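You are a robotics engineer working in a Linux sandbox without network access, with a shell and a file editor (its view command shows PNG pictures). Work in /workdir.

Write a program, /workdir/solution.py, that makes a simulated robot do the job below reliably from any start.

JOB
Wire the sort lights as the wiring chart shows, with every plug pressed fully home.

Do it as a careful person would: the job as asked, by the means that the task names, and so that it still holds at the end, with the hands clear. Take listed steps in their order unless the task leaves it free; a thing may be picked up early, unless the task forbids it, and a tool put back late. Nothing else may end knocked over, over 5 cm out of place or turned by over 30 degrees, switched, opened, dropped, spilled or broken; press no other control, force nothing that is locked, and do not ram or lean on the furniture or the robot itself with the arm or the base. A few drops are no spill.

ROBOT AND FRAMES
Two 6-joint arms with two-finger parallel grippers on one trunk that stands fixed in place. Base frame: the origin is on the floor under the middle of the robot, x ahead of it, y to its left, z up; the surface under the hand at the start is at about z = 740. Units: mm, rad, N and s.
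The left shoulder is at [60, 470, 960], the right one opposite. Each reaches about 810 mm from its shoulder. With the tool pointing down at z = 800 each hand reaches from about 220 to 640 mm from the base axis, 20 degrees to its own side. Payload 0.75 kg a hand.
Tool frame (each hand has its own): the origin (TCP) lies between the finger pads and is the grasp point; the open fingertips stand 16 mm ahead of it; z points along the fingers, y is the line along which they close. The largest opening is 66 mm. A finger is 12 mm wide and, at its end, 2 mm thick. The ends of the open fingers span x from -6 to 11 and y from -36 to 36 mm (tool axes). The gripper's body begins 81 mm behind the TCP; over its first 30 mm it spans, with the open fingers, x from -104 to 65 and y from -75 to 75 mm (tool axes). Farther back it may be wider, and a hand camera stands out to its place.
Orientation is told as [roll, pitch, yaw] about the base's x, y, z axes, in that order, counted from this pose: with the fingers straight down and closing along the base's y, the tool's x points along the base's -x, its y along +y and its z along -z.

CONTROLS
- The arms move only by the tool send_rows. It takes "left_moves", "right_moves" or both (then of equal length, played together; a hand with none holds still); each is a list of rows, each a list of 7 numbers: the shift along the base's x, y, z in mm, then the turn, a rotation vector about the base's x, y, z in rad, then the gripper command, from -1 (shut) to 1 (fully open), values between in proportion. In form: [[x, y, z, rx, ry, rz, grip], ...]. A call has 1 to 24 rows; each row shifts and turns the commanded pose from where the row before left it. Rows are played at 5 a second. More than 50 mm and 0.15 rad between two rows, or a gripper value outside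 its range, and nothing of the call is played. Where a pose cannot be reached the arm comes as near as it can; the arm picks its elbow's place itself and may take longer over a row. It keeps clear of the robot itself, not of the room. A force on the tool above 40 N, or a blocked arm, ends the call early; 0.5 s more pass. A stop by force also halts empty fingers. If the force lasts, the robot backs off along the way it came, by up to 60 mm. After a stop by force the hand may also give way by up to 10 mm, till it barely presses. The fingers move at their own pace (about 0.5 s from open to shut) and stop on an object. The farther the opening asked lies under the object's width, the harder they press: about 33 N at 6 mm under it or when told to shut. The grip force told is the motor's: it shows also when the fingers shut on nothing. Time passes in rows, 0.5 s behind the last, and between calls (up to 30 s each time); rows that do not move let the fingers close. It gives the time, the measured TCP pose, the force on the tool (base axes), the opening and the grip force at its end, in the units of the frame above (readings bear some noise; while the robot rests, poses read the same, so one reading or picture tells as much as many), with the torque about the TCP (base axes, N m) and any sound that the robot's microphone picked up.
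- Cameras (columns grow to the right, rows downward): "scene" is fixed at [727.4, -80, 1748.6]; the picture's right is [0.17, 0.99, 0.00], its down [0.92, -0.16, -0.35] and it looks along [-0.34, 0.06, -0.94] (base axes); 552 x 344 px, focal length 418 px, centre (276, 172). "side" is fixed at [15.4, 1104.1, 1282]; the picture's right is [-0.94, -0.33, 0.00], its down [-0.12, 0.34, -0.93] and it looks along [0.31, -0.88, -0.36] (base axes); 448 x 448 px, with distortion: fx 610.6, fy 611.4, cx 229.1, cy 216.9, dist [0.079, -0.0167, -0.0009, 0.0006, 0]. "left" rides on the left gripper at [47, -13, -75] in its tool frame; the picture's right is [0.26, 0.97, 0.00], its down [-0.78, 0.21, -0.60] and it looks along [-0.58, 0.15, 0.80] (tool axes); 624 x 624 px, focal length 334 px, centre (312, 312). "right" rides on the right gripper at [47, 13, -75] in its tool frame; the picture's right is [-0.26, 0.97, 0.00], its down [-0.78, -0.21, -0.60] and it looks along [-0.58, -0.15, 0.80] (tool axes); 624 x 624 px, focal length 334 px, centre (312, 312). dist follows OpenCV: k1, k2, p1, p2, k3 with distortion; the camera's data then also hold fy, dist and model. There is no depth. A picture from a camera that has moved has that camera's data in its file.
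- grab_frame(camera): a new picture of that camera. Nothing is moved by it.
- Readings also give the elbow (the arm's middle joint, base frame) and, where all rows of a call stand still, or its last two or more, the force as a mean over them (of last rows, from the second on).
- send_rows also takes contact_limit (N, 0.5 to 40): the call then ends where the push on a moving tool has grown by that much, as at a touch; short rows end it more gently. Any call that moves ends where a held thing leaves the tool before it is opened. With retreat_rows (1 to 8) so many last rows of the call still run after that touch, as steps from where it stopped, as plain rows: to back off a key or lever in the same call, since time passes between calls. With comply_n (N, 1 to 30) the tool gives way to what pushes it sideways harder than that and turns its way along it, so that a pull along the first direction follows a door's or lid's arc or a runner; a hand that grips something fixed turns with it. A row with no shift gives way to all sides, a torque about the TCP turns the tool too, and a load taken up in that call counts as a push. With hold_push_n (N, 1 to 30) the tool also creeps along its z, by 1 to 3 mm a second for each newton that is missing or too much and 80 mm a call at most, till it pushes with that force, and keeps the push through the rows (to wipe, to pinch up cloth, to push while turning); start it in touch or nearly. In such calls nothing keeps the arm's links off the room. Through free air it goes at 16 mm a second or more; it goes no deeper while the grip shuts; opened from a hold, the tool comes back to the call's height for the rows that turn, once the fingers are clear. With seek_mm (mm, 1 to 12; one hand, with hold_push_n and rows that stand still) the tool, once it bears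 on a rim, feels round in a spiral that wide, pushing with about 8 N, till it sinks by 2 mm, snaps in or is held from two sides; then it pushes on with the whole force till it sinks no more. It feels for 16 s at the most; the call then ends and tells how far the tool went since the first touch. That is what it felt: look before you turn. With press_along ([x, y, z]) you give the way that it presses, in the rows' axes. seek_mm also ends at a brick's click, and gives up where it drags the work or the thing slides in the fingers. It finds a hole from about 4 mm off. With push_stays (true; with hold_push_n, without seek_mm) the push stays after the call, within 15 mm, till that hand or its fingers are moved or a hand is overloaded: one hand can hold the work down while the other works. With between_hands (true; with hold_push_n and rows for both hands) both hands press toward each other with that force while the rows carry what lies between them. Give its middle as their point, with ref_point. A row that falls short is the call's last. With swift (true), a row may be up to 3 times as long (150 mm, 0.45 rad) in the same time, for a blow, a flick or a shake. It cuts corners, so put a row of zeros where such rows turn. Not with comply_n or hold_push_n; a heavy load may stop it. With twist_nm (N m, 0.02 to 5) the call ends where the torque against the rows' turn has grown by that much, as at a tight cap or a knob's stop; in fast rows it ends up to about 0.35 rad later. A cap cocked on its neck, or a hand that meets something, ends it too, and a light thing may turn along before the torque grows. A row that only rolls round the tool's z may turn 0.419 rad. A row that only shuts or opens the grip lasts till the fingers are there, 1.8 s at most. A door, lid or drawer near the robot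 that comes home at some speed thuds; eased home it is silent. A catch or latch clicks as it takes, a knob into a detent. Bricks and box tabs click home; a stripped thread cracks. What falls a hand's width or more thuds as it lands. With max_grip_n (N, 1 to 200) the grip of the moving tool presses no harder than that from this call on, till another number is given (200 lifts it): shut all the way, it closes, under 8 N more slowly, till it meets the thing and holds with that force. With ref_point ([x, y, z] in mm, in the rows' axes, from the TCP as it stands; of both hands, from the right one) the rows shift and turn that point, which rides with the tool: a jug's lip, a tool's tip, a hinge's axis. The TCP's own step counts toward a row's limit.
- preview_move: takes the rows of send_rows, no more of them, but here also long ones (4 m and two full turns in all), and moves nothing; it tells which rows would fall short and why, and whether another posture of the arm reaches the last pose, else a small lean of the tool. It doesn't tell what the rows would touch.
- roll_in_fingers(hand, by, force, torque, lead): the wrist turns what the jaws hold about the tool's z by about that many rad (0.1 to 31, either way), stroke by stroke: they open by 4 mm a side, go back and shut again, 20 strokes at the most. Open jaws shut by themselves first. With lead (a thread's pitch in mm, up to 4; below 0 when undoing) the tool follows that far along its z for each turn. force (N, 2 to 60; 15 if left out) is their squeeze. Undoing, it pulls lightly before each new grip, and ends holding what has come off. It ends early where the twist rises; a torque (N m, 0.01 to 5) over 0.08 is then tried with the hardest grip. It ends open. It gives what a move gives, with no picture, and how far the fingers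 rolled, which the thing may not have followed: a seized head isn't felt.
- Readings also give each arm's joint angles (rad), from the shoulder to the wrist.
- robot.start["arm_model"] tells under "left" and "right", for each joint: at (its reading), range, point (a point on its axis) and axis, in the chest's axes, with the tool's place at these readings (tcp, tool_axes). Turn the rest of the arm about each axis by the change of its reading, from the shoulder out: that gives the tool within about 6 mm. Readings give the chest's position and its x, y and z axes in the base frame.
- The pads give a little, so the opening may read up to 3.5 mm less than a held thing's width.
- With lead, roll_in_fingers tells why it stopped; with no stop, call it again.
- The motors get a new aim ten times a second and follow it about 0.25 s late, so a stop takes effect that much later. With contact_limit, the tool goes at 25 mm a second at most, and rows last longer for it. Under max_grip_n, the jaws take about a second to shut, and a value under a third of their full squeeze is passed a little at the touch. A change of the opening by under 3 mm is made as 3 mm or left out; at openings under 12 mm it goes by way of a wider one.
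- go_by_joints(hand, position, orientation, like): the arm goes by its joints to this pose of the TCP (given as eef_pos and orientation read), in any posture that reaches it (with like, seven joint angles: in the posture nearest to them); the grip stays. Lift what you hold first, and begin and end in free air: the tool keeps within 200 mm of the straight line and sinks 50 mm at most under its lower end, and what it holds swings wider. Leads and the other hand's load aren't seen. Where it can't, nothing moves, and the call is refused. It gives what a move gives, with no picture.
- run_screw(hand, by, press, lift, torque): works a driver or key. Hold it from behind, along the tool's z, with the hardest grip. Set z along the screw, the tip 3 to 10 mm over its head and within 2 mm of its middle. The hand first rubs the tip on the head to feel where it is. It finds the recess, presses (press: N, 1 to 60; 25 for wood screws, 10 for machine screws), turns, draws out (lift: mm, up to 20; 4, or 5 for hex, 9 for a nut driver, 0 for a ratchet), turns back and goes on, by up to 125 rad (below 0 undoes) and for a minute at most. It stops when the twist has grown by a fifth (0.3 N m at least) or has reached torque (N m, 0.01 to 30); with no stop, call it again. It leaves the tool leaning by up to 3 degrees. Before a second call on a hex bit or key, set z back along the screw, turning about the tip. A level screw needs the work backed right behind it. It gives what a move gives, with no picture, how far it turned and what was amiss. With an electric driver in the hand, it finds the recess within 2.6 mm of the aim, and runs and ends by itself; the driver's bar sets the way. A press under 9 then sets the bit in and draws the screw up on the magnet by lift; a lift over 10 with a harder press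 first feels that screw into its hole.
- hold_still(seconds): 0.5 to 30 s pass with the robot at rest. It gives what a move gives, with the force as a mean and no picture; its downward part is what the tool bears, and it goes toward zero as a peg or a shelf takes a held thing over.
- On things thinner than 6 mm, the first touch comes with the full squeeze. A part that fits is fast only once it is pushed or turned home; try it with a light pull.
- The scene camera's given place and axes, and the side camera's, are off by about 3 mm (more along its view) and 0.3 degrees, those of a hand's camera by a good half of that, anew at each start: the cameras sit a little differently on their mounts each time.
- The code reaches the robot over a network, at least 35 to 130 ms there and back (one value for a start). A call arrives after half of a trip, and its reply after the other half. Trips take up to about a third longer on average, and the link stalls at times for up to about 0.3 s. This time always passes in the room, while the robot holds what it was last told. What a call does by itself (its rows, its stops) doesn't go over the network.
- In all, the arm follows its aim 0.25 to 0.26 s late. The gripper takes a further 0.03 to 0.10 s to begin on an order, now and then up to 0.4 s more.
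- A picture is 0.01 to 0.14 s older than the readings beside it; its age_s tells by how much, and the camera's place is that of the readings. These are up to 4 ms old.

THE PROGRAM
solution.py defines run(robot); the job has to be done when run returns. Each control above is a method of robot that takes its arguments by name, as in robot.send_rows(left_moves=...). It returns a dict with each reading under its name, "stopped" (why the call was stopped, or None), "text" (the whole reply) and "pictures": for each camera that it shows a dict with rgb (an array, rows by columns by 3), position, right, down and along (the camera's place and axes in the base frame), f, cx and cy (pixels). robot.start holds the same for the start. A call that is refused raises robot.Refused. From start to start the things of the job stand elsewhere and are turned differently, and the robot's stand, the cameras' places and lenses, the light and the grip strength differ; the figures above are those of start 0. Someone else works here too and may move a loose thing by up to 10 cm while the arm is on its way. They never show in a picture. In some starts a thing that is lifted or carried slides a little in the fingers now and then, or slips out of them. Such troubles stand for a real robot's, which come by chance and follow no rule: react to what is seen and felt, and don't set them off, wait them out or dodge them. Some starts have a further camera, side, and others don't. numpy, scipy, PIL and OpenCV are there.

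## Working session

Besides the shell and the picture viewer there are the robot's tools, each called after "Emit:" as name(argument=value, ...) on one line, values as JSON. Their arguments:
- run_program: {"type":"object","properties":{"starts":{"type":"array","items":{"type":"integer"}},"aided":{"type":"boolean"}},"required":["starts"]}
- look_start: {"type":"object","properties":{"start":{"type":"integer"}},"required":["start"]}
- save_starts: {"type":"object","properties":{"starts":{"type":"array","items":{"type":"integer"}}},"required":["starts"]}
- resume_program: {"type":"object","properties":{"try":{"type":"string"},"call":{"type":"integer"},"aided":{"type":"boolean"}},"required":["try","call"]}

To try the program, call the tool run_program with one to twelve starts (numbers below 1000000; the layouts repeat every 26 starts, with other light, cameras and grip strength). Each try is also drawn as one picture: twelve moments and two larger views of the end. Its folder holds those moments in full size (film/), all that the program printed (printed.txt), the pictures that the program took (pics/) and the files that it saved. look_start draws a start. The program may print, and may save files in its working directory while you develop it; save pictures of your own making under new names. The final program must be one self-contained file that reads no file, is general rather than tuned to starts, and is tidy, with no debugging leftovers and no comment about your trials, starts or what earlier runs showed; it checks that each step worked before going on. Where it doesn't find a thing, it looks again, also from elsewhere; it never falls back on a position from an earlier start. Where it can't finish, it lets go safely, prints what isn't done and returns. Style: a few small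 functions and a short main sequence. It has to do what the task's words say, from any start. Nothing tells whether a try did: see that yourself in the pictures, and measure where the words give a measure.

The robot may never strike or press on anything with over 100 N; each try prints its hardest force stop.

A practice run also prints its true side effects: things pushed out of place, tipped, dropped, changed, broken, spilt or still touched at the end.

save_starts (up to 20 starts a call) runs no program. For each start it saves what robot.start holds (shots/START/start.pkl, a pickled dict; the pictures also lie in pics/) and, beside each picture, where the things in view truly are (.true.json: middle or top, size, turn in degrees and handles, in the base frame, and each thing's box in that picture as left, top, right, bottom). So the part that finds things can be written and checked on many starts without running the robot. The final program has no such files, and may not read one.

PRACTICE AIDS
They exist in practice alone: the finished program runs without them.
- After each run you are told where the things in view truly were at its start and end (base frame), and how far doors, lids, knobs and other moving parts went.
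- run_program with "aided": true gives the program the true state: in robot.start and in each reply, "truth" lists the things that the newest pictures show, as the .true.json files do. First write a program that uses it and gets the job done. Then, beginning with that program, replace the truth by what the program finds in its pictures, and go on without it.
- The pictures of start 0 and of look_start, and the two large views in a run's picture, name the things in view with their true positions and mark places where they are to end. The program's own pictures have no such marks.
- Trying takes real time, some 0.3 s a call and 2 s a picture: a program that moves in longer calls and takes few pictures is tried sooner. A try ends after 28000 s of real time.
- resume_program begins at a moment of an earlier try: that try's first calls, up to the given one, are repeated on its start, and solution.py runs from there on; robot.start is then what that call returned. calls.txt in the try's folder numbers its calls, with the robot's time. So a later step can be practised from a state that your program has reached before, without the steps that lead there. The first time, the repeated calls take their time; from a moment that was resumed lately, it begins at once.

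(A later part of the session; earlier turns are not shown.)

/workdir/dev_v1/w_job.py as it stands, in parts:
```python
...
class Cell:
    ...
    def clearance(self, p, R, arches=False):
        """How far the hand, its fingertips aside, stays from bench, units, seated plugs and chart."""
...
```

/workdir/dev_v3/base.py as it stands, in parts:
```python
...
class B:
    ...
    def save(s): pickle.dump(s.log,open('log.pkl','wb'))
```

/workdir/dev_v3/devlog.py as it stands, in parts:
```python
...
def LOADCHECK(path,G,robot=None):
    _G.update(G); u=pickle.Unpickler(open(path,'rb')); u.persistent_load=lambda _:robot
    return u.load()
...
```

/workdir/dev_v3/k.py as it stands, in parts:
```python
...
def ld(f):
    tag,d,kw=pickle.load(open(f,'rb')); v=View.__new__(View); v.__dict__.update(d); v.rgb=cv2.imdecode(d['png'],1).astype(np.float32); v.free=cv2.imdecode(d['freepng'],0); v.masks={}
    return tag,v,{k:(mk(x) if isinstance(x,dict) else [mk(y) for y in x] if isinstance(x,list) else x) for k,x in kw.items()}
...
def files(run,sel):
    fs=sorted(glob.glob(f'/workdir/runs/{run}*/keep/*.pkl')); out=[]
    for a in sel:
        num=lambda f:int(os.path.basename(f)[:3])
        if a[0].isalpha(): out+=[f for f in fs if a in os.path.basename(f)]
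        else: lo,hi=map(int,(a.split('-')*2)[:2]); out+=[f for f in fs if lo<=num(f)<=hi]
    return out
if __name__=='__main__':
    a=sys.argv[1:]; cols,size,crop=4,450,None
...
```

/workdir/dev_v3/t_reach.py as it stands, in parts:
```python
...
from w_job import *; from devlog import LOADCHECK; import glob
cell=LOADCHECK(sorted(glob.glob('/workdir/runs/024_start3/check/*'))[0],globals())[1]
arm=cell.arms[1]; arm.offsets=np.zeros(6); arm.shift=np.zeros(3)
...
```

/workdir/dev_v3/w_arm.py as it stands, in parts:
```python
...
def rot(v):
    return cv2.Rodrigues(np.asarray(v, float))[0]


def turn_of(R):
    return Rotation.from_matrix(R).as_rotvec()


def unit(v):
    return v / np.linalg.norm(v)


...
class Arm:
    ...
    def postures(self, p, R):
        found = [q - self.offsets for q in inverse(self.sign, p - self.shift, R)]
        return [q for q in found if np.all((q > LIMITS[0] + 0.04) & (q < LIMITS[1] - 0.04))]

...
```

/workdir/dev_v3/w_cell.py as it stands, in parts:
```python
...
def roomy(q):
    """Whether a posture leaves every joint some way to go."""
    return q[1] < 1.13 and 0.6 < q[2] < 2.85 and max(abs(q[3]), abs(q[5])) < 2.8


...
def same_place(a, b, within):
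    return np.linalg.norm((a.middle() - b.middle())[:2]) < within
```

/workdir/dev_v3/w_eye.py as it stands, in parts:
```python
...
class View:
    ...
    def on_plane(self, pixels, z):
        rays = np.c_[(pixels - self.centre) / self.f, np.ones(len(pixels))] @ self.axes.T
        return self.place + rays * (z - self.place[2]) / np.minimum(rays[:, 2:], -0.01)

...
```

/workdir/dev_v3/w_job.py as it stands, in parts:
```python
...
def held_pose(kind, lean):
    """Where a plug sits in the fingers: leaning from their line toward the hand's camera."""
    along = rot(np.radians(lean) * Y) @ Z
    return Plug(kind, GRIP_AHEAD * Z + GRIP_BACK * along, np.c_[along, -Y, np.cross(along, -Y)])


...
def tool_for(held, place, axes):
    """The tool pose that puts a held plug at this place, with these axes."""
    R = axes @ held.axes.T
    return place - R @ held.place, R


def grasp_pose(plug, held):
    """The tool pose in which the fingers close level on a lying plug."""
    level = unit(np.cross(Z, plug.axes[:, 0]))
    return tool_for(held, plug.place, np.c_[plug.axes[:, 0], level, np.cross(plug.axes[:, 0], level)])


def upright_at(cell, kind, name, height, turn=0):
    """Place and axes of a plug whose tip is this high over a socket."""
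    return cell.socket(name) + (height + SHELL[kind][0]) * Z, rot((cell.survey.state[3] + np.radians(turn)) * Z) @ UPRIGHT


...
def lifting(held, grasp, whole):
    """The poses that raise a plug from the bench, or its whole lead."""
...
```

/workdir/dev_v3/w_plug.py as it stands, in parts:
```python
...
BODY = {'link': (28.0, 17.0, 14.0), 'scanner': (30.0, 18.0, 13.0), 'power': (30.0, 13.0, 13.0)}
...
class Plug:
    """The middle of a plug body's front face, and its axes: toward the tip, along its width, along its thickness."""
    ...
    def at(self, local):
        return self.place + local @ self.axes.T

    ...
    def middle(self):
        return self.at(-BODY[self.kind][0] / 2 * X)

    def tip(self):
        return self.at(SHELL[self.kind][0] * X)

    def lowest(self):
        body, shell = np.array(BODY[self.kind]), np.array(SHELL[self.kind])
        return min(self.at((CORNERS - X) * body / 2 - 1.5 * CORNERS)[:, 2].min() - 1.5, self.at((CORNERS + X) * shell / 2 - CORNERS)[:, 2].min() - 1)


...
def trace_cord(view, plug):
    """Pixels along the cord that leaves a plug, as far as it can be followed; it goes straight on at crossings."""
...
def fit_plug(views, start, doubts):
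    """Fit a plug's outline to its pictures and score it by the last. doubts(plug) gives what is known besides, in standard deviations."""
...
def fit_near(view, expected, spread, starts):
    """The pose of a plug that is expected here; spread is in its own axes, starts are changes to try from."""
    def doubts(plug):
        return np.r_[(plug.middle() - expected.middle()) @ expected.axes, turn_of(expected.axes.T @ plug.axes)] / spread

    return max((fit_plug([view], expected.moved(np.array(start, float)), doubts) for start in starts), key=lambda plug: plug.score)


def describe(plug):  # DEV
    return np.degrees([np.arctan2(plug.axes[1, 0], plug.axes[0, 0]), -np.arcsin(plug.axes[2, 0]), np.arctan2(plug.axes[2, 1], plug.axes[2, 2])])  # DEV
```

```bash
cd /workdir/dev; grep -a "look\|TROUBLE\|lying\|CHECK" ../runs/024_start8/log.txt | sed -n 11,22p | cut -c1-200; cat > t_h.py <<'E'
import os; os.environ['OFFLINE']='1'
from w_job import *; from devlog import LOADCHECK; import glob
cell=LOADCHECK(glob.glob('/workdir/runs/024_start4/check/0759*')[0],globals())[1]
arm=cell.arms[0]
for x,y,h in ((434,449,-8),(410,398,-8),(400,470,0),(380,500,20),(380,420,-20),(470,540,0),(360,380,0)):
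  pl=Plug('link',np.array([x+14.,y,747]),rot(np.radians(h)*Z)); print(x,y,h)
  for lean in range(52,101,8):
    held=held_pose('link',lean); g=grasp_pose(pl,held); L=lifting(held,g,True)
    print('  ',lean,[q.round(2).tolist() for q in arm.postures(*g)][:1],'roomy',sum(roomy(q) for q in arm.postures(*g)),[sum(roomy(q) for p,R,c in ch for q in arm.postures(p,R)) for ch in L], [q.round(2).tolist() for q in arm.postures(*L[0][0][:2])][:1])
E
python3 t_h.py
```

```text
CHECK 33 step 58.00
KEEP 14 look
look [427.5 -300.1 749.0] 0.96 ('l', 457, -326, 20, 1.33) ('l', 436, -279, 20, 1.31)
  lying 0.85 747 [23.  2. -4.] 0.84 747 [24.  1. -4.] 0.86 749 [24. -1. 99.] 0.84 749 [24. -0. 99.]
  lying 0.79 750 [25.  7.  1.] 0.79 749 [24.  7.  1.] 0.76 751 [24. -3. 74.] 0.74 751 [24. -4. 74.]
TROUBLE no hand can take the plug
CHECK 37 step 62.60
KEEP 15 look
look [427.5 -300.6 749.0] 0.96 ('l', 457, -326, 20, 1.33) ('l', 435, -280, 20, 1.32)
  lying 0.86 748 [23.  1. -4.] 0.86 748 [23.  1. -4.] 0.86 749 [ 24.  -0. 100.] 0.85 749 [ 24.  -0. 100.]
  lying 0.86 748 [24.  0. -3.] 0.86 748 [24.  0. -3.] 0.76 750 [24. -3. 74.] 0.73 751 [24. -7. 74.]
TROUBLE no hand can take the plug
434 449 -8
   52 [[-0.01, 0.45, 2.5, 2.97, 0.5, 0.03]] roomy 0 [np.int64(0), np.int64(9)] [[-0.01, 0.18, 2.54, 2.81, 0.28, 0.2]]
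   60 [[0.01, 0.41, 2.42, 2.86, 0.25, 0.15]] roomy 0 [np.int64(2), np.int64(10)] [[0.0, 0.17, 2.44, 1.52, 0.09, 1.5]]
   68 [[0.02, 0.4, 2.33, 0.98, 0.08, 2.04]] roomy 2 [np.int64(0), np.int64(7)] [[0.01, 0.19, 2.34, 0.2, 0.26, 2.82]]
   76 [[0.03, 0.41, 2.23, 0.11, 0.28, 2.92]] roomy 0 [np.int64(0), np.int64(6)] [[0.03, 0.23, 2.22, 0.07, 0.47, 2.96]]
   84 [[0.04, 0.45, 2.12, 0.04, 0.5, 3.0]] roomy 0 [np.int64(0), np.int64(2)] [[0.03, 0.28, 2.1, 0.03, 0.67, 3.0]]
   92 [] roomy 0 [0, np.int64(0)] []
   100 [] roomy 0 [0, np.int64(0)] []
410 398 -8
   52 [] roomy 0 [np.int64(0), np.int64(8)] [[0.23, 0.15, 2.6, -2.92, 0.31, -0.16]]
   60 [[0.21, 0.39, 2.49, -2.97, 0.28, -0.11]] roomy 0 [np.int64(2), np.int64(6)] [[0.22, 0.13, 2.51, -2.09, 0.07, -0.99]]
   68 [[0.21, 0.37, 2.4, -1.93, 0.06, -1.15]] roomy 2 [np.int64(0), np.int64(6)] [[0.21, 0.15, 2.4, -0.12, 0.23, -2.96]]
   76 [] roomy 0 [0, np.int64(1)] []
   84 [] roomy 0 [0, np.int64(0)] []
   92 [] roomy 0 [0, np.int64(0)] []
   100 [] roomy 0 [0, 0] []
400 470 0
   52 [] roomy 0 [0, 0] []
   60 [] roomy 0 [0, 0] []
   68 [] roomy 0 [0, 0] []
   76 [] roomy 0 [0, 0] []
   84 [] roomy 0 [0, 0] []
   92 [] roomy 0 [0, 0] []
   100 [] roomy 0 [0, 0] []
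380 500 20
   52 [[0.1, 0.42, 2.65, -2.64, 0.63, -0.07]] roomy 1 [np.int64(2), np.int64(13)] [[0.11, 0.1, 2.7, -2.3, 0.41, -0.44]]
   60 [[0.05, 0.36, 2.59, -2.52, 0.38, -0.25]] roomy 1 [np.int64(2), np.int64(14)] [[0.06, 0.07, 2.61, -1.7, 0.23, -1.09]]
   68 [[0.01, 0.33, 2.51, -1.97, 0.17, -0.84]] roomy 2 [np.int64(2), np.int64(13)] [[0.01, 0.08, 2.52, -0.62, 0.26, -2.21]]
   76 [[-0.03, 0.33, 2.42, -0.44, 0.2, -2.4]] roomy 2 [np.int64(1), np.int64(9)] [[-0.03, 0.11, 2.41, -0.19, 0.42, -2.66]]
   84 [[-0.06, 0.35, 2.32, -0.07, 0.39, -2.8]] roomy 1 [np.int64(0), np.int64(9)] [[-0.06, 0.16, 2.3, -0.04, 0.6, -2.83]]
   92 [[-0.09, 0.4, 2.21, 0.03, 0.59, -2.92]] roomy 0 [np.int64(0), np.int64(6)] [[-0.09, 0.23, 2.19, 0.03, 0.78, -2.91]]
   100 [[-0.11, 0.46, 2.1, 0.08, 0.77, -2.97]] roomy 0 [np.int64(0), np.int64(4)] [[-0.11, 0.3, 2.08, 0.07, 0.95, -2.96]]
380 420 -20
   52 [[-0.01, 0.42, 2.66, 2.78, 0.63, 0.01]] roomy 1 [np.int64(1), np.int64(11)] [[-0.02, 0.1, 2.7, 2.49, 0.39, 0.31]]
   60 [[0.03, 0.36, 2.59, 2.68, 0.37, 0.15]] roomy 1 [np.int64(2), np.int64(14)] [[0.02, 0.07, 2.61, 1.86, 0.19, 0.98]]
   68 [[0.06, 0.33, 2.51, 2.16, 0.15, 0.71]] roomy 2 [np.int64(2), np.int64(12)] [[0.05, 0.08, 2.51, 0.56, 0.23, 2.32]]
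   76 [[0.09, 0.33, 2.41, 0.38, 0.19, 2.5]] roomy 2 [np.int64(1), np.int64(9)] [[0.09, 0.11, 2.41, 0.18, 0.41, 2.72]]
   84 [[0.11, 0.36, 2.31, 0.08, 0.39, 2.82]] roomy 0 [np.int64(0), np.int64(9)] [[0.11, 0.16, 2.3, 0.06, 0.6, 2.85]]
   92 [[0.13, 0.41, 2.2, 0.0, 0.59, 2.92]] roomy 0 [np.int64(0), np.int64(5)] [[0.13, 0.23, 2.18, 0.0, 0.78, 2.91]]
   100 [[0.15, 0.47, 2.09, -0.03, 0.78, 2.96]] roomy 0 [np.int64(0), np.int64(4)] [[0.15, 0.31, 2.07, -0.03, 0.96, 2.95]]
470 540 0
   52 [[-0.26, 0.49, 2.34, 2.73, 0.4, 0.17]] roomy 1 [np.int64(2), np.int64(13)] [[-0.26, 0.27, 2.38, 2.36, 0.24, 0.55]]
   60 [[-0.24, 0.47, 2.26, 2.31, 0.18, 0.61]] roomy 2 [np.int64(2), np.int64(12)] [[-0.24, 0.26, 2.28, 0.97, 0.17, 1.96]]
   68 [[-0.22, 0.47, 2.17, 0.56, 0.18, 2.37]] roomy 2 [np.int64(1), np.int64(10)] [[-0.22, 0.28, 2.18, 0.27, 0.34, 2.67]]
   76 [[-0.2, 0.49, 2.06, 0.15, 0.38, 2.8]] roomy 1 [np.int64(0), np.int64(8)] [[-0.21, 0.32, 2.06, 0.11, 0.54, 2.84]]
   84 [[-0.19, 0.53, 1.94, 0.05, 0.59, 2.9]] roomy 0 [np.int64(0), np.int64(7)] [[-0.19, 0.38, 1.93, 0.04, 0.75, 2.91]]
   92 [[-0.18, 0.59, 1.82, 0.01, 0.79, 2.95]] roomy 0 [np.int64(0), np.int64(3)] [[-0.18, 0.45, 1.8, 0.01, 0.95, 2.95]]
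   100 [[-0.17, 0.66, 1.68, -0.02, 0.99, 2.98]] roomy 0 [np.int64(0), np.int64(1)] [[-0.17, 0.54, 1.66, -0.02, 1.14, 2.97]]
360 380 0
   52 [[0.49, 0.42, 2.68, -2.61, 0.65, -0.06]] roomy 1 [np.int64(2), np.int64(11)] [[0.5, 0.09, 2.72, -2.26, 0.43, -0.44]]
   60 [[0.43, 0.35, 2.62, -2.5, 0.4, -0.23]] roomy 1 [np.int64(2), np.int64(15)] [[0.44, 0.05, 2.64, -1.7, 0.25, -1.05]]
   68 [[0.39, 0.32, 2.54, -2.03, 0.19, -0.76]] roomy 2 [np.int64(2), np.int64(14)] [[0.39, 0.06, 2.54, -0.67, 0.26, -2.12]]
   76 [[0.34, 0.32, 2.45, -0.51, 0.19, -2.31]] roomy 2 [np.int64(1), np.int64(11)] [[0.35, 0.09, 2.44, -0.21, 0.41, -2.61]]
   84 [[0.31, 0.34, 2.35, -0.08, 0.38, -2.76]] roomy 1 [np.int64(1), np.int64(9)] [[0.31, 0.14, 2.34, -0.05, 0.59, -2.8]]
   92 [[0.28, 0.39, 2.24, 0.03, 0.57, -2.9]] roomy 0 [np.int64(0), np.int64(7)] [[0.28, 0.21, 2.23, 0.03, 0.77, -2.89]]
   100 [[0.26, 0.45, 2.13, 0.08, 0.75, -2.96]] roomy 0 [np.int64(0), np.int64(4)] [[0.26, 0.28, 2.11, 0.07, 0.94, -2.94]]
```

```bash
cd /workdir; awk '/CHECK 767 /,/CHECK 850 /' runs/024_start13/log.txt | grep -av "lying\|row \|follow\|jump\|settle\|look\|merits" | cut -c1-170 | head -40; echo; awk '/CHECK 673 /,/CHECK 821 /' runs/024_start8/log.txt | grep -av "lying\|row \|follow\|jump\|settle\|look\|merits\|KEEP" | cut -c1-150 | head -50
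```

```text
CHECK 767 step 861.30
PLAN ['SCANNER DATA'] left 56 [320.3 66.4 747.7] [-155.0 3.5 7.7] 0.76 0.06 [0.76 0.87 1.35 0.61 1.17 0.97]
KEEP 120 near
near 0.74 [321.6 67.4 749.6] [-154.6 -10.7 0.6] was [320.3 66.4 747.7] [-155.0 3.5 7.7]
picked 16.90 32.40 [17.7 -0.2 20.5] 56.29
CARRY SCANNER DATA 0 None
CHECK 782 hover 881.90
KEEP 121 held
held 0.40 [-0.19 -0.48 1.21] [0.04 -0.05 -0.84]
socket SCANNER DATA [-0.55 -0.24 -0.46] [-0.098 -0.079 0.058]
  probe [0.000 0.000 0.000] 6 [1.48 -0.27 -0.29] [0.39 -0.21 -0.09] [-3.4, 0.6, 9.9] False
  probe [0.000 0.000 0.000] 11 [1.56 -0.36 -0.43] [0.34 -0.06 -0.21] [-5.4, 2.6, 16.6] False
KEEP 122 miss
  probe [-2.00 0.01 0.00] 6 [-1.51 -0.69 -0.27] [0.20 -0.03 -0.34] [-0.2, 0.8, 9.8] False
  probe [-2.00 0.01 0.00] 11 [-1.24 -0.78 -0.49] [0.08 -0.05 -0.44] [-3.2, 1.6, 19.1] False
KEEP 123 miss
  probe [2.00 -0.01 0.00] 6 [3.62 0.17 -0.20] [0.35 -0.24 -0.04] [-4.3, 2.9, 10.7] False
  probe [2.00 -0.01 0.00] 11 [3.89 0.09 -0.74] [0.34 -0.07 -0.17] [-9.0, 3.0, 18.7] False
KEEP 124 miss
KEEP 125 held
held 0.33 [6.6 -0.3 -6.7] [-0.9 8.3 -0.7]
socket SCANNER DATA [-0.39 -0.27 0.36] [0.054 0.032 -0.021]
  probe [-0.94 1.63 0.00] 6 [-3.9 0.5 -7.3] [-0.09 1.07 -0.09] [0.2, -0.9, 3.0] False
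socket SCANNER DATA [0.34 0.10 0.32] [0.148 0.136 -0.040]
KEEP 126 stand
standing SCANNER DATA 0.37 0.74 [-0.1 1.2 11.3] [-0.44 0.05 -0.03]
CHECK 831 back 922.50
  back 7 [-1.36 0.98 -4.54] [3.1, 0.6, 9.4] 7.80 False
  back 13 [-1.3 2.0 -5.1] [2.7, 1.8, 18.1] 7.80 False
  back 18 [-1.2 2.2 -5.6] [2.1, 0.7, 16.7] 7.70 False
  back 22 [-1.5 4.9 -7.5] [1.9, 0.2, 24.1] 7.90 False
  back 24 [-6.2 12.3 -19.4] [-4.4, 6.3, 19.8] 9.00 False
  back 26 [-10.1 18.3 -27.0] [-1.7, 2.3, 24.6] 9.30 False
  back 28 [-11.5 21.6 -30.1] [-2.7, 2.2, 29.6] 9.00 False
  back 30 [-11.8 22.7 -31.1] [-1.9, 2.7, 33.2] 8.90 False
socket SCANNER DATA [0.48 -0.37 0.08] [0.120 0.102 0.012]
KEEP 127 stand
standing SCANNER DATA 0.26 0.42 [0.46 -0.44 1.37] [0.28 1.40 0.03]
TROUBLE the plug has not stayed in SCANNER DATA
CHECK 850 step 941.80

CHECK 673 step 783.40
PLAN ['CONTROLLER OUT'] left 76 [440.8 215.0 747.5] [149.3 1.6 0.6] 0.74 0.31 [0.57 0.82 1.34 0.06 1.18 -0.02]
near 0.79 [441.8 213.8 751.3] [148.7 10.3 2.6] was [440.8 215.0 747.5] [149.3 1.6 0.6]
picked 16.10 33.30 [19.3 0.1 14.4] 75.92
CARRY CONTROLLER OUT 0 None
CHECK 696 hover 810.30
held 0.47 [2.29 -1.58 -3.68] [0.31 4.19 -2.77]
  probe [0.000 0.000 0.000] 6 [1.28 -0.28 0.24] [0.233 -0.227 -0.046] [-6.5, 6.2, 12.9] False
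  probe [0.000 0.000 0.000] 11 [1.33 -0.33 0.04] [0.225 -0.111 0.105] [-5.8, 4.9, 17.5] False
  probe [-2.00 0.02 0.00] 6 [-1.49 -0.11 0.43] [0.033 -0.299 -0.030] [-3.5, 2.9, 10.4] False
  probe [-2.00 0.02 0.00] 11 [-1.27 -0.17 0.24] [-0.01 -0.37 -0.15] [-2.9, 0.8, 18.2] False
  probe [2.00 -0.02 0.00] 6 [4.13 -0.23 -0.33] [0.00 -0.44 0.16] [-3.4, 3.2, 12.5] False
  probe [2.00 -0.02 0.00] 11 [4.28 -0.25 -0.53] [-0.48 -0.27 0.57] [-6.5, 4.5, 19.4] False
held 0.40 [-0.34 -0.09 -0.48] [0.46 -0.93 0.03]
  probe [-1.00 1.60 0.00] 6 [-0.10 1.58 0.58] [0.032 -0.189 0.069] [-4.4, 3.4, 10.8] False
  probe [-1.00 1.60 0.00] 11 [0.09 1.56 0.47] [0.135 -0.137 0.126] [-3.6, 4.2, 18.3] False
  probe [1.00 -1.60 0.00] 6 [1.55 -1.81 0.64] [-0.032 -0.148 0.171] [-3.3, 2.8, 11.0] False
  probe [1.00 -1.60 0.00] 11 [1.65 -1.81 0.43] [-0.053 -0.128 0.220] [-2.4, 2.8, 16.8] False
  probe [-4.00 0.00 0.00] 6 [-3.41 -0.48 0.50] [-0.062 -0.234 -0.016] [-4.9, 3.9, 11.0] False
  probe [-4.00 0.00 0.00] 11 [-3.26 -0.57 0.37] [-0.076 -0.131 0.053] [-4.5, 3.5, 18.9] False
  probe [4.00 -0.00 0.00] 6 [4.68 -0.11 0.17] [0.198 -0.041 -0.018] [-2.9, 4.6, 11.4] False
  probe [4.00 -0.00 0.00] 11 [4.84 -0.10 -0.06] [0.003 0.043 0.124] [-4.5, 4.2, 17.8] False
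held 0.44 [-0.057 0.157 -0.193] [0.36 -2.15 0.17]
  probe [-0.99 -1.61 0.00] 6 [-0.17 -2.75 0.75] [0.211 -0.175 0.101] [-4.9, 6.2, 14.2] False
  probe [-0.99 -1.61 0.00] 11 [-0.11 -2.76 0.66] [0.095 -0.066 0.284] [-4.8, 4.8, 18.0] False
  probe [0.99 1.61 0.00] 6 [2.10 1.62 0.70] [0.070 -0.215 0.149] [-2.7, 3.1, 12.3] False
  probe [0.99 1.61 0.00] 11 [2.25 1.57 0.57] [-0.054 -0.112 0.248] [-2.6, 3.6, 17.5] False
  probe [0.000 0.000 0.000] 6 [0.61 -1.31 0.80] [-0.06 -0.31 -0.02] [-3.9, 2.0, 11.4] False
  probe [0.000 0.000 0.000] 11 [0.77 -1.27 0.60] [-0.196 -0.248 0.038] [-3.9, 1.8, 17.0] False
  probe [-6.0 -0.0 0.0] 6 [-5.4 -1.0 0.9] [-0.115 -0.093 -0.045] [-2.4, 3.5, 11.0] False
  probe [-6.0 -0.0 0.0] 11 [-5.2 -1.0 0.6] [-0.134 0.064 -0.055] [-5.1, 4.1, 18.7] False
  probe [6.0 0.0 0.0] 6 [6.8 -0.1 -0.0] [-0.38 -0.15 0.15] [-6.5, 5.9, 12.3] False
  probe [6.0 0.0 0.0] 11 [6.9 -0.1 -0.1] [-0.49 -0.16 0.18] [-5.8, 5.4, 19.0] False
TROUBLE holding the plug does not find the socket CONTROLLER OUT 15.90
LAY DOWN [413.1 52.7 747.0] [-140.0 -0.0 0.0] [-140.0 -0.0 0.0] 86
REFUSED left [0.67 0.42 1.95 0.87 -0.14 0.04] [0.64 0.57 1.60 0.55 0.60 0.74] [451.6 97.6 833.0]
TROUBLE the plug does not find the socket CONTROLLER OUT
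CHECK 821 step 916.90
```

```bash
cd /workdir; python3 dev/k.py -c 4 -s 390 -r 160,130,300 024_start13 121-127; cp dev/a.png dev/m0.png; python3 dev/k.py -c 4 -s 390 -r 160,130,300 024_start8 96-97 100 105; python3 - <<'E'
import cv2,numpy as np
a,b=cv2.imread('/workdir/dev/m0.png'),cv2.imread('/workdir/dev/a.png'); cv2.imwrite('/workdir/dev/a.png',np.vstack([a,b]))
E
```

```text
(no output)
```

View /workdir/dev/a.png

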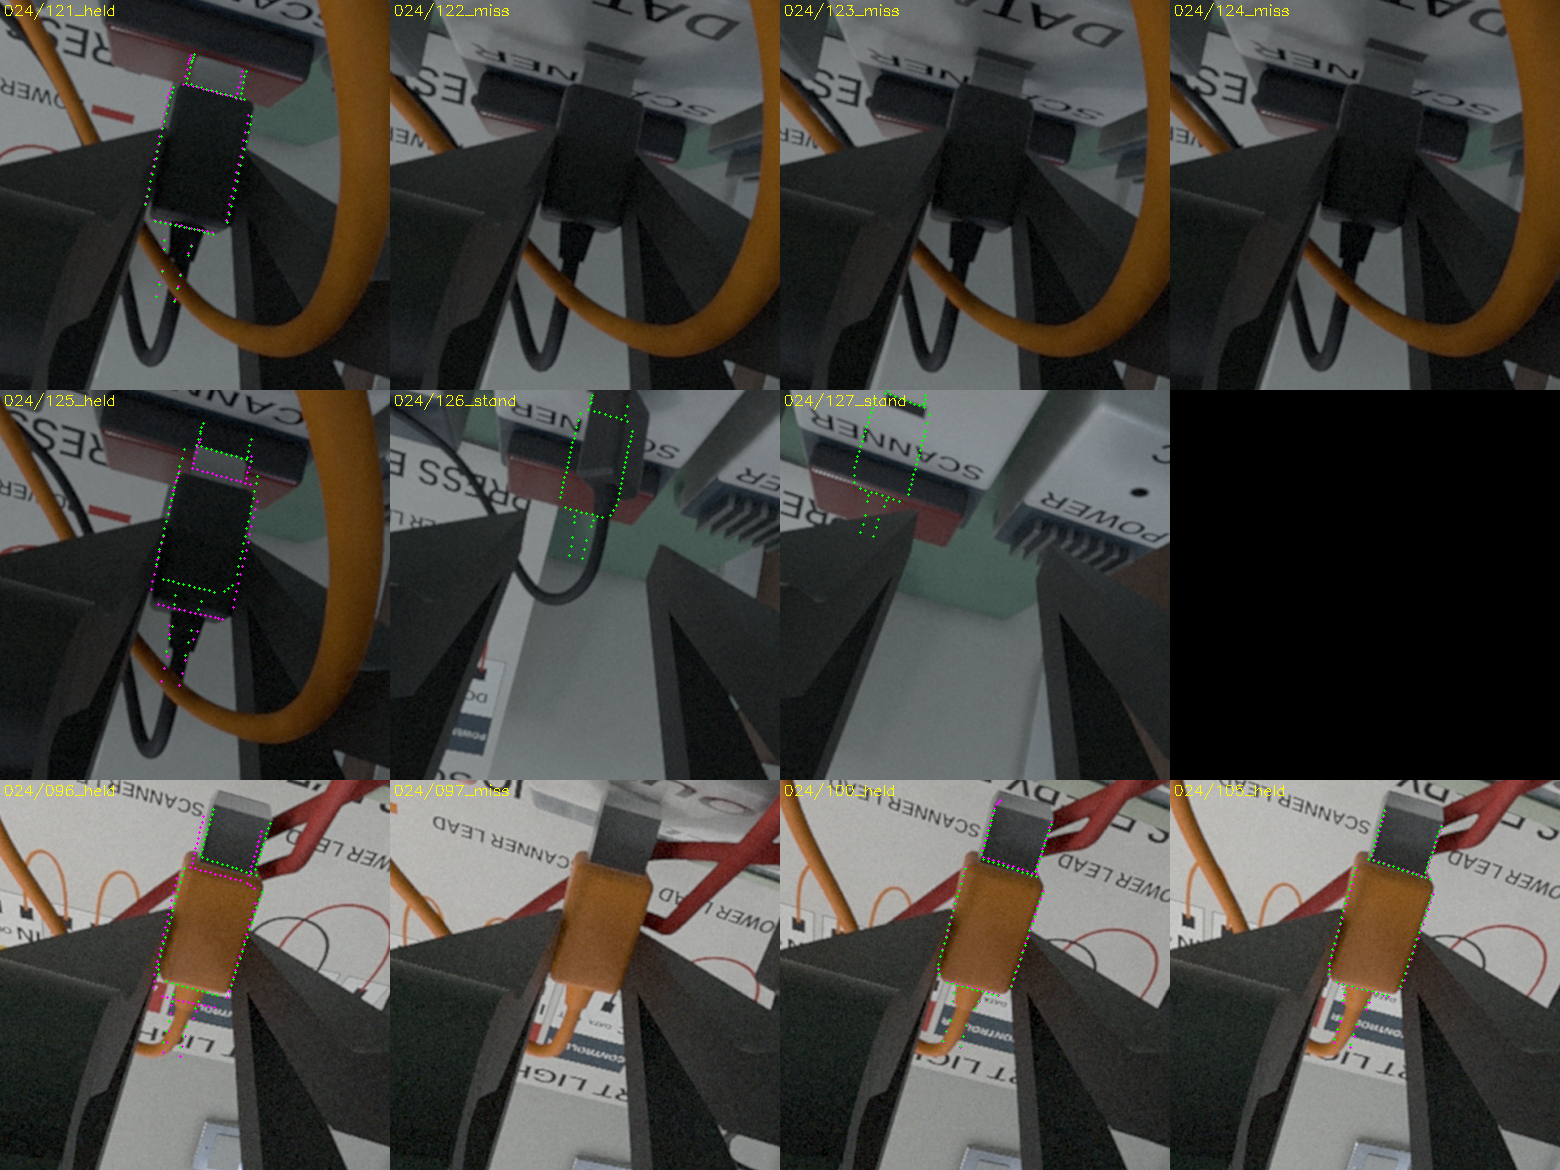

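```bash
cd /workdir/dev; cat > st3.py <<'E'
import sys,glob,re,numpy as np,collections
C=collections.Counter()
for r in sorted(sum((glob.glob(f'/workdir/runs/{a}*') for a in sys.argv[1:]),[])):
    cur=None
    for l in open(r+'/log.txt',errors='ignore'):
        B=re.findall(r'\[([^\]]*)\]',l); I=lambda s,f='%.0f':','.join(f%float(x) for x in s.split())
        if l.startswith('KEEP'): k=l.split()[1]
        if l.startswith('near'): near='near %s p%s/%s'%(l.split()[1],I(B[1]).split(',')[1],I(B[3]).split(',')[1])
        if l.startswith('picked'): pk='op%s lean%.0f'%(l.split()[1][:-1],float(l.split()[-1]))
        if l.startswith('CARRY'): cur=[r[-11:].replace('start','').strip('/'),l[6:].split(' 0 ')[0].split(' 180')[0].replace('CONTROLLER','CT')[:12],near,pk]; miss=0
        if cur is None: continue
        if l.startswith('held'): cur.append('k%s held %s (%s) %s'%(k,l.split()[1],I(B[0]),I(B[1]).split(',')[1]))
        if l.startswith('KEEP') and 'miss' in l: miss+=1
        if l.startswith('  probe'): last=I(B[1],'%.1f')
        if l.startswith('standing') or l.startswith('TROUBLE'):
            C[miss]+=1
            if miss>=2 or l.startswith('TROUBLE'): print(*cur,'miss',miss,last,l[:40].strip() if l[0]=='T' else '')
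            cur=None
print(sorted(C.items()))
E
python3 st3.py 023 024 | cut -c1-220
```

```text
024_13 B OUT near 0.76 p-10/5 op15.9 lean64 k74 held 0.51 (0,-0,3) -4 k78 held 0.59 (-0,1,1) -3 k83 held 0.55 (-0,-0,0) -1 miss 9 1.5,-1.3,-9.5 
024_13 SCANNER DATA near 0.74 p-11/4 op16.9 lean56 k121 held 0.40 (-0,-0,1) -0 k125 held 0.33 (7,-0,-7) 8 miss 3 -3.9,0.5,-7.3 
024_13 SCANNER DATA near 0.59 p4/-0 op17.0 lean52 k138 held 0.28 (8,-0,-2) 5 k142 held 0.39 (4,-0,1) -1 miss 4 0.0,-0.3,-7.5 
024_25 C OUT near 0.80 p-1/-0 op15.8 lean56 k41 held 0.46 (1,1,-1) 1 miss 2 0.0,-0.6,-9.9 
024_25 D IN near 0.82 p13/12 op15.8 lean65 k50 held 0.48 (-2,1,4) -2 k54 held 0.53 (-0,-0,2) -4 miss 6 2.4,-1.2,-10.9 
024_4 BUZZER IN near 0.79 p1/-1 op16.0 lean56 k16 held 0.50 (0,-0,-3) 1 miss 2 -0.4,0.0,-9.2 
024_4 A IN near 0.86 p0/-1 op15.8 lean63 k133 held 0.49 (0,1,-2) 1 miss 2 0.9,0.0,-10.8 
024_6 D IN near 0.80 p30/27 op15.8 lean56 k31 held 0.42 (-1,0,-1) -3 k35 held 0.48 (0,1,-0) -1 miss 4 1.4,-0.5,-6.1 
024_6 CT DC near 0.75 p-2/4 op11.7 lean48 k95 held 0.43 (2,0,-0) -2 miss 2 -0.4,-0.4,-8.6 
024_8 SCANNER DATA near 0.64 p7/4 op17.0 lean64 k77 held 0.53 (0,-1,-2) -0 miss 2 1.5,0.6,-7.1 
024_8 CT OUT near 0.79 p10/2 op16.1 lean76 k96 held 0.47 (2,-2,-4) 4 k100 held 0.40 (-0,-0,-0) -1 k105 held 0.44 (-0,0,-0) -2 miss 12 6.9,-0.1,-0.1 TROUBLE holding the plug does not find t
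024_9 SCANNER DATA near 0.47 p28/0 op17.1 lean84 k101 held 0.42 (-4,-1,2) -1 k105 held 0.38 (-1,0,-1) -0 miss 3 3.5,0.4,3.5 TROUBLE holding the plug sits badly in t
[(0, 89), (1, 7), (2, 5), (3, 2), (4, 2), (6, 1), (9, 1), (12, 1)]
```

```bash
cd /workdir/dev; cat > t_held.py <<'E'
import os; os.environ['OFFLINE']='1'
from k import *; import re
def data(runs):
    out=[]
    for r in sorted(sum((glob.glob(f'/workdir/runs/{a}*') for a in runs),[])):
        cur=None
        for l in open(r+'/log.txt',errors='ignore'):
            B=re.findall(r'\[([^\]]*)\]',l)
            if l.startswith('CARRY'): cur=[]; snap=False
            if cur is None: continue
            if l.startswith('KEEP') and 'held' in l: cur.append(glob.glob(r+'/keep/%03d_*'%int(l.split()[1]))[0])
            if l.startswith('KEEP') and 'miss' in l: last=None
            if l.startswith('  probe'):
                e=np.array(B[1].split(),float)
                if float(l.split('] ')[1].split()[0])==6 or last is None or last[2]>-3: last=e
            if l.startswith('TROUBLE'): cur=None
            if l.startswith('standing'):
                if float(l.split()[-8 if False else len(l.split('[')[0].split())-1])>.5 and abs(float(B[0].split()[2]))<9:
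                    _,v1,k1=ld(cur[-1]); _,v0,k0=ld(cur[0]); t=k1['plug'].tip()-last*[1,1,0]
                    out.append((cur[0][14:].replace('/keep/','/')[:-9],v0,k0['before'],k0['plug'],v0.place+v0.axes@(v1.axes.T@(t-v1.place))))
                cur=None
    return out
def report(name,D,fit,show=2.2):
    E=[]
    for lab,v,exp,old,t in D:
        p=fit(v,exp,old); a=unit((exp.place-v.place)*[1,1,0]); a=exp.axes[:,2]*np.sign(exp.axes[:,2]@a); e=p.tip()-t; E.append((e@a,e@np.cross(Z,a),p.score,np.degrees(turn_of(exp.axes.T@p.axes))[1]))
    E=np.array(E); K=np.array([d[2].kind for d in D])
    print(name,*['%s %.2f±%.2f/%.2f±%.2f'%(k[0],E[K==k,0].mean(),E[K==k,0].std(),E[K==k,1].mean(),E[K==k,1].std()) for k in BODY],'n>2:',(np.abs(E[:,0]-np.median(E[:,0]))>2).sum(),'n>3:',(np.abs(E[:,0]-np.median(E[:,0]))>3).sum(),'score %.3f'%E[:,2].mean())
    if show: print('   ',*['%s:%s %.1f(%.2f,%.0f)'%(d[0].replace('_start','s'),d[2].kind[0],e[0],e[2],e[3]) for d,e in zip(D,E) if abs(e[0]-np.median(E[:,0]))>show])
if __name__=='__main__':
    D=data(['023','024']); print(len(D))
    report('prior',D,lambda v,e,o:e,0); report('old',D,lambda v,e,o:o)
    for pitch in (0.04,0.08,0.16):
        for dz in (1.5,3):
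            report(f'pitch {pitch} dz {dz}',D,lambda v,e,o:fit_near(v,e,np.array([3,1.5,dz,.02,pitch,.02]),[np.array([0,0,0,0,a,0]) for a in ((0,) if pitch<.05 else (-pitch,0,pitch))]))
E
time python3 t_held.py
```

```text
105
prior l -0.57±2.37/0.14±0.51 s 0.10±1.52/-0.06±0.66 p 0.31±0.82/-0.14±0.66 n>2: 12 n>3: 7 score 0.000
old l 0.05±1.20/-0.14±0.49 s -0.04±1.12/-0.05±0.45 p -0.42±0.88/-0.04±0.39 n>2: 6 n>3: 2 score 0.479
    024s13/074:l 3.6(0.51,-4) 024s25/050:l 7.2(0.48,-2) 024s25/174:p -2.3(0.36,-2) 024s4/133:l 2.4(0.49,1) 024s8/077:s 2.3(0.53,-0)
pitch 0.04 dz 1.5 l -0.02±1.26/-0.14±0.48 s 0.06±1.61/-0.04±0.55 p -0.53±0.85/-0.05±0.38 n>2: 7 n>3: 3 score 0.472
    024s13/074:l 3.6(0.51,-4) 024s25/050:l 7.2(0.48,-2) 024s4/106:s 4.5(0.31,1) 024s4/133:l 2.4(0.49,1) 024s8/028:l -3.1(0.34,1) 024s8/077:s 2.3(0.53,-0)
pitch 0.04 dz 3 l 0.10±1.07/-0.17±0.48 s 0.03±1.62/-0.08±0.66 p -0.59±0.94/-0.07±0.39 n>2: 6 n>3: 2 score 0.476
    024s25/050:l 5.3(0.54,-4) 024s3/081:l 2.9(0.40,-1) 024s4/106:s 4.4(0.31,1) 024s4/133:l 2.8(0.50,1) 024s8/077:s 2.3(0.53,-1)
pitch 0.08 dz 1.5 l -0.04±1.08/-0.16±0.48 s 0.33±1.55/0.02±0.48 p -0.56±0.94/-0.07±0.39 n>2: 9 n>3: 2 score 0.479
    024s25/050:l 4.2(0.56,-8) 024s4/106:s 4.8(0.32,1) 024s4/133:l 2.6(0.48,1) 024s6/053:l -2.4(0.34,-6) 024s8/028:l -2.9(0.34,1) 024s9/072:l -3.0(0.49,-7)
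pitch 0.08 dz 3 l 0.04±0.99/-0.17±0.48 s -0.11±0.97/-0.04±0.46 p -0.71±1.18/-0.10±0.40 n>2: 5 n>3: 2 score 0.485
    024s25/050:l 3.8(0.57,-7) 024s4/133:l 2.9(0.49,2) 024s4/146:p -2.6(0.40,-2) 024s8/077:s 2.1(0.53,-1) 024s9/072:l -2.8(0.52,-7)
pitch 0.16 dz 1.5 l -0.07±1.23/-0.16±0.49 s 0.39±1.64/-0.04±0.66 p -0.46±1.30/-0.05±0.42 n>2: 16 n>3: 3 score 0.483
    024s25/050:l 3.1(0.57,-10) 024s25/174:p -2.1(0.35,-2) 024s3/036:l -2.3(0.49,-5) 024s4/106:s 4.8(0.31,2) 024s4/133:l 2.8(0.48,1) 024s6/031:l -3.9(0.53,-13) 024s6/053:l -2.5(0.43,-11) 024s8/028:l -2.5(0.34,-2) 024s8/052:l 2.6(0.51,4) 024s8/077:s 2.6(0.55,0) 024s9/072:l -3.3(0.51,-8)
pitch 0.16 dz 3 l 0.05±1.21/-0.17±0.48 s -0.10±0.99/-0.08±0.58 p -0.43±1.32/-0.06±0.41 n>2: 13 n>3: 2 score 0.490
    024s25/067:l -2.7(0.47,-1) 024s25/174:p -2.1(0.34,-2) 024s3/036:l -2.1(0.51,-6) 024s4/133:l 3.2(0.49,2) 024s4/151:p -2.2(0.42,-1) 024s6/031:l -3.7(0.53,-13) 024s6/090:l -2.1(0.50,-3) 024s8/028:l -2.5(0.45,-9) 024s8/188:p -2.0(0.37,-2) 024s9/072:l -3.9(0.54,-9)
real	0m41.768s
user	0m39.956s
sys	0m0.715s
```

```bash
cd /workdir/dev; cat t_near.py | head -30; cat > t_near2.py <<'E'
from t_held import *
import w_job
def near_of(lab):
    r,n=lab.split('/'); fs=sorted(glob.glob(f'/workdir/runs/{r}/keep/*')); i=[k for k,f in enumerate(fs) if os.path.basename(f).startswith(n)][0]
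    _,v,kw=ld(fs[i-1]); assert 'near' in fs[i-1]; b=kw['before']
    for f in fs[i-2::-1]:
        _,far,k=ld(f)
        if any(p.kind==b.kind and same_place(p,b,15) for p in k.get('plugs',[])): break
    return far,v,b,kw['plug']
def lying(views,seen,variants):
    level = rot(np.arctan2(seen.axes[1, 0], seen.axes[0, 0]) * Z); sight, fits = unit(seen.middle() - views[0].place), []
    for roll,(pitch,mean,sd) in itertools.product((0.0,),variants):
        doubts=lambda plug:[(plug.lowest() - seen.ground) / 2.0, (-plug.axes[2, 0]-mean) / sd, plug.axes[2, 1] * plug.axes[2, 2] / 0.2]
        start = Plug(seen.kind, 0 * X, level @ rot(pitch * Y) @ rot(roll * X)); start.place = seen.middle() - start.middle()
        start.place = start.place + sight * (seen.ground - start.lowest()) / sight[2]
        fits.append(fit_plug(views, start, doubts))
    return fits
if __name__=='__main__':
    D=data(['023','024']); R=[]
    for lab,v,exp,old,t in D:
        far,nv,b,f=near_of(lab); a=exp.axes[:,2]*np.sign(exp.axes[:,2]@(exp.place-v.place))
        up=unit(np.cross(f.axes[:,0],np.cross(Z,f.axes[:,0]))); A=np.c_[f.axes[:,0],np.cross(up,f.axes[:,0]),up]
        err=lambda p:(exp.place+exp.axes@(A.T@(p.tip()-f.place))-t)@a
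        fits=lying([far,nv],b,[(0,0,.3),(.35,0,.3),(0,0,.04),(.35,.3,.15),(.2,.15,.1)])
        R.append([(err(p),p.score,describe(p)[1]) for p in [f]+fits])
        if np.ptp([r[0] for r in R[-1]])>3.5 or abs(R[-1][0][0]+.5)>3: print(lab.replace('_start','s'),exp.kind[0],' | '.join('%4.1f %.2f %3.0f'%r for r in R[-1]))
    R=np.array(R); np.save('near2.npy',R)
    def rep(n,idx,bonus):
        e=np.array([r[idx][np.argmax(r[idx,1]+bonus),0] for r in R]); print(n,'%.2f %.2f'%(e.mean(),e.std()),(np.abs(e-np.median(e))>3).sum())
    rep('old',[0],[0]); rep('loose',[1,2],[0,0])
    for b in (0,.02,.04,.07): rep(f'lvl+{b}',[3,4],[b,0]); rep(f'lvl3+{b}',[3,4,5],[b,0,0]); rep(f'lvlloose+{b}',[3,2],[b,0])
E
time python3 t_near2.py
```

```text
import os,sys; os.environ['OFFLINE']='v'
from k import *
import re,time
# replays near views with the look view before them; prints flat/side scores and the opening that followed
for run in sys.argv[1:]:
    lines=open(glob.glob(f'/workdir/runs/{run}*/log.txt')[0],errors='ignore').read().split('\n'); op={}
    for l in lines:
        if l.startswith('KEEP') and 'near' in l: n=int(l.split()[1])
        if l.startswith('picked'): op[n]=l.split()[1]
    fs=files(run,['0-999'])
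    for i,f in enumerate(fs):
        if 'near' in f:
            n=int(os.path.basename(f)[:3]); tag,v,kw=ld(f); b=kw['before']
            for g in fs[i-1::-1]:
                t,u,k2=ld(g)
                c=[p for p in k2.get('plugs',[]) if p.kind==b.kind and np.linalg.norm((p.middle()-b.middle())[:2])<12]
                if c: break
            if b.kind=='power': continue
            print(run[-2:],n,b.kind,'opening',op.get(n)); p=fit_lying([u],c[0]); q=fit_lying([u,v],p)
024s13/069 l -1.6 0.82  29 | -1.6 0.82  29 | -1.6 0.82  29 | -8.4 0.56   4 | -1.6 0.82  29 | -2.0 0.79  28
024s13/074 l  8.0 0.76 -11 | 14.6 0.43   4 | 12.5 0.44  -1 | 10.2 0.64  -5 | 15.1 0.44   5 | 15.1 0.43   5
024s13/105 l -2.0 0.87  24 | -2.0 0.87  24 | -2.0 0.87  24 | -7.0 0.61   5 | -2.1 0.89  23 | -2.4 0.86  22
024s13/159 l -6.5 0.55  33 | -6.0 0.48  34 | -5.8 0.42  35 | -9.2 0.35   3 | -5.8 0.42  34 | -5.0 0.43  23
024s25/035 l -2.0 0.75  22 | -2.0 0.75  22 | -2.0 0.75  22 | -8.5 0.60   4 | -2.0 0.76  22 | -2.5 0.74  21
024s25/050 l 11.4 0.82  13 | 11.4 0.82  13 | 11.4 0.82  13 |  7.9 0.75   3 | 11.6 0.81  13 | 11.3 0.82  13
024s25/067 l -3.0 0.82  26 | -2.8 0.82  26 | -3.0 0.82  26 | -9.0 0.64   4 | -3.0 0.82  26 | -3.1 0.77  17
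024s25/168 p -1.7 0.66  -2 | -1.8 0.66  -2 | -1.7 0.66  -2 | -1.1 0.66  -1 |  1.8 0.65   7 |  0.3 0.64   3
024s3/023 l  0.3 0.74  27 |  0.3 0.74  27 |  0.3 0.74  27 | -6.8 0.57   3 |  0.3 0.75  27 |  0.1 0.72  26
024s3/059 l  0.3 0.81  23 | -5.6 0.59   9 |  0.3 0.81  23 | -6.5 0.51   3 |  0.4 0.82  23 | -1.7 0.81  21
024s3/064 s  1.0 0.76   0 | -0.4 0.73  -3 |  1.0 0.76   0 | -0.7 0.79  -0 |  7.3 0.65  22 |  1.6 0.74   1
024s3/069 s  0.7 0.78  29 | -0.1 0.77  24 |  0.7 0.78  29 | -6.2 0.64   2 | -0.2 0.77  27 | -2.2 0.73  20
024s3/081 l  5.8 0.65   9 |  4.1 0.64   7 |  5.8 0.65   9 |  2.4 0.69   1 |  6.5 0.64   9 |  5.9 0.64   9
024s3/091 p -0.0 0.77  11 | -1.6 0.75   7 | -0.0 0.77  11 | -3.3 0.72   3 |  0.4 0.76  11 | -0.1 0.77  11
024s4/025 l -0.9 0.73  27 | -0.9 0.73  27 | -0.9 0.73  27 | -8.2 0.54   3 | -1.0 0.74  26 | -1.7 0.73  26
024s4/106 s  4.5 0.81   6 |  4.5 0.81   6 |  0.8 0.77   4 | -0.5 0.78   2 |  0.6 0.80   5 |  1.4 0.76   5
024s4/151 p  0.8 0.73  15 |  0.8 0.73  15 |  0.8 0.73  15 | -4.1 0.60   4 |  1.0 0.73  17 |  0.4 0.74  15
024s6/031 l  0.8 0.80  30 |  0.2 0.72  20 |  0.8 0.80  30 | -6.7 0.57   3 |  0.7 0.80  29 | -0.2 0.70  22
024s6/102 p  0.3 0.78  22 |  0.3 0.78  22 |  0.3 0.78  22 | -5.0 0.51   3 |  0.3 0.78  22 | -0.2 0.77  20
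024s7/032 l -0.5 0.81  23 | -0.5 0.81  23 | -0.5 0.81  23 | -7.0 0.66   4 | -0.5 0.81  23 | -1.5 0.81  22
024s7/111 p -0.3 0.72   3 | -3.6 0.71  -3 | -0.3 0.72   3 | -2.4 0.71  -1 |  0.9 0.73   6 |  0.6 0.73   5
024s8/028 l -5.4 0.61   6 |  2.2 0.53  25 |  2.3 0.53  25 | -5.5 0.55   2 |  2.2 0.53  25 |  1.5 0.51  23
024s8/039 l -1.1 0.79  25 | -1.1 0.79  25 | -0.9 0.78  26 | -6.9 0.59   4 | -0.9 0.79  26 | -1.6 0.78  24
024s8/052 l -1.8 0.85  19 | -1.7 0.83  18 | -1.8 0.85  19 | -5.5 0.65   4 | -1.7 0.86  19 | -4.7 0.81  14
024s8/183 p  0.3 0.67  34 | -0.1 0.64  30 | -0.0 0.64  30 | -5.1 0.51   2 | -0.2 0.65  30 | -2.3 0.54  21
024s9/033 l -1.9 0.83  30 | -1.9 0.82  30 | -1.9 0.83  30 | -9.4 0.61   3 | -1.9 0.82  30 | -2.2 0.79  29
024s9/046 l -2.0 0.81  18 | -1.9 0.79  18 | -2.0 0.81  18 | -6.0 0.62   6 | -1.8 0.81  18 | -2.4 0.78  17
024s9/072 l  3.8 0.73   1 |  7.4 0.62   6 |  7.4 0.62   6 |  5.4 0.58   2 |  8.3 0.62   7 |  7.7 0.63   7
024s9/131 p  0.9 0.70  15 |  0.9 0.70  15 |  0.9 0.70  15 | -2.4 0.56   4 |  1.1 0.69  15 |  1.1 0.70  14
old -0.35 2.14 7
loose -0.19 2.37 6
lvl+0 -0.10 2.29 8
lvl3+0 -0.10 2.22 7
lvlloose+0 -0.37 2.22 7
lvl+0.02 -0.22 2.31 9
lvl3+0.02 -0.22 2.23 9
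lvlloose+0.02 -0.31 2.26 8
lvl+0.04 -0.28 2.32 9
lvl3+0.04 -0.29 2.25 9
lvlloose+0.04 -0.32 2.27 9
lvl+0.07 -0.44 2.19 9
lvl3+0.07 -0.38 2.20 9
lvlloose+0.07 -0.44 2.36 10
real	0m25.875s
user	0m24.317s
sys	0m0.868s
```

```bash
cd /workdir/dev; cat > t_len.py <<'E'
import os; os.environ['OFFLINE']='1'
from k import *
for run in ('024_start3','024_start7','024_start8','024_start25'):
  out=[]
  for f in files(run,['look'])[:30]:
    _,v,kw=ld(f)
    for p in kw['plugs']:
        P=v.on_plane(trace_cord(v,p),742.5)
        for o in kw['plugs']:
            if o is not p and o.kind==p.kind:
                d=np.linalg.norm((P-o.at(-BODY[p.kind][0]*X))[:,:2],axis=1)
                if d.min()<6 and d.argmin()>25: out.append('%s%.0f'%(p.kind[0],3+np.linalg.norm(np.diff(P[:d.argmin()+1],axis=0),axis=1).sum()))
  print(run,*out)
E
python3 t_len.py; cat > t_q.py <<'E'
import os; os.environ['OFFLINE']='1'
from w_job import *; from devlog import LOADCHECK; import glob
cell=LOADCHECK(sorted(glob.glob('/workdir/runs/024_start3/check/*'))[0],globals())[1]
def edge(h): a=h.axes[:,0]; w=np.cross(a,-Y); return Plug(h.kind,h.place,np.c_[a,w,np.cross(a,w)])
for name,seated in (('C IN',[]),('B OUT',['C IN']),('D OUT',['BUZZER IN']),('B OUT',['C IN','C OUT']),('A OUT',['B IN'])):
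  cell.seated=seated
  print(name,seated,[round(cell.clearance(*tool_for(edge(held_pose('link',l)),*upright_at(cell,'link',name,-13,0)))) for l in range(40,68,4)])
E
python3 t_q.py
```

```text
024_start3 l356 l353 l355 p346 s341 s344 l346 l348 l352 l352 l347 l345 l353 l351 p342 p342
024_start7 l353 l353 l356 l359 l351 l352 l352 p338 p340 p322 p325
024_start8 l353 l354 l356 l347 l344 l342 l345 l346 l345 l347 l350 s347 s343 s343 l355 p342 p345 p342 p341
024_start25 l352 l355 l357 p339 p345 l352 l353 l346 l349 l351 l347 l347
C IN [] [11, 11, 8, 8, 5, 2, -3]
B OUT ['C IN'] [11, 9, 5, 4, 5, 2, -3]
D OUT ['BUZZER IN'] [11, 9, 4, 0, -5, -6, -5]
B OUT ['C IN', 'C OUT'] [11, 9, 5, 4, -1, -4, -5]
A OUT ['B IN'] [12, 9, 5, 5, 5, 2, -3]
```

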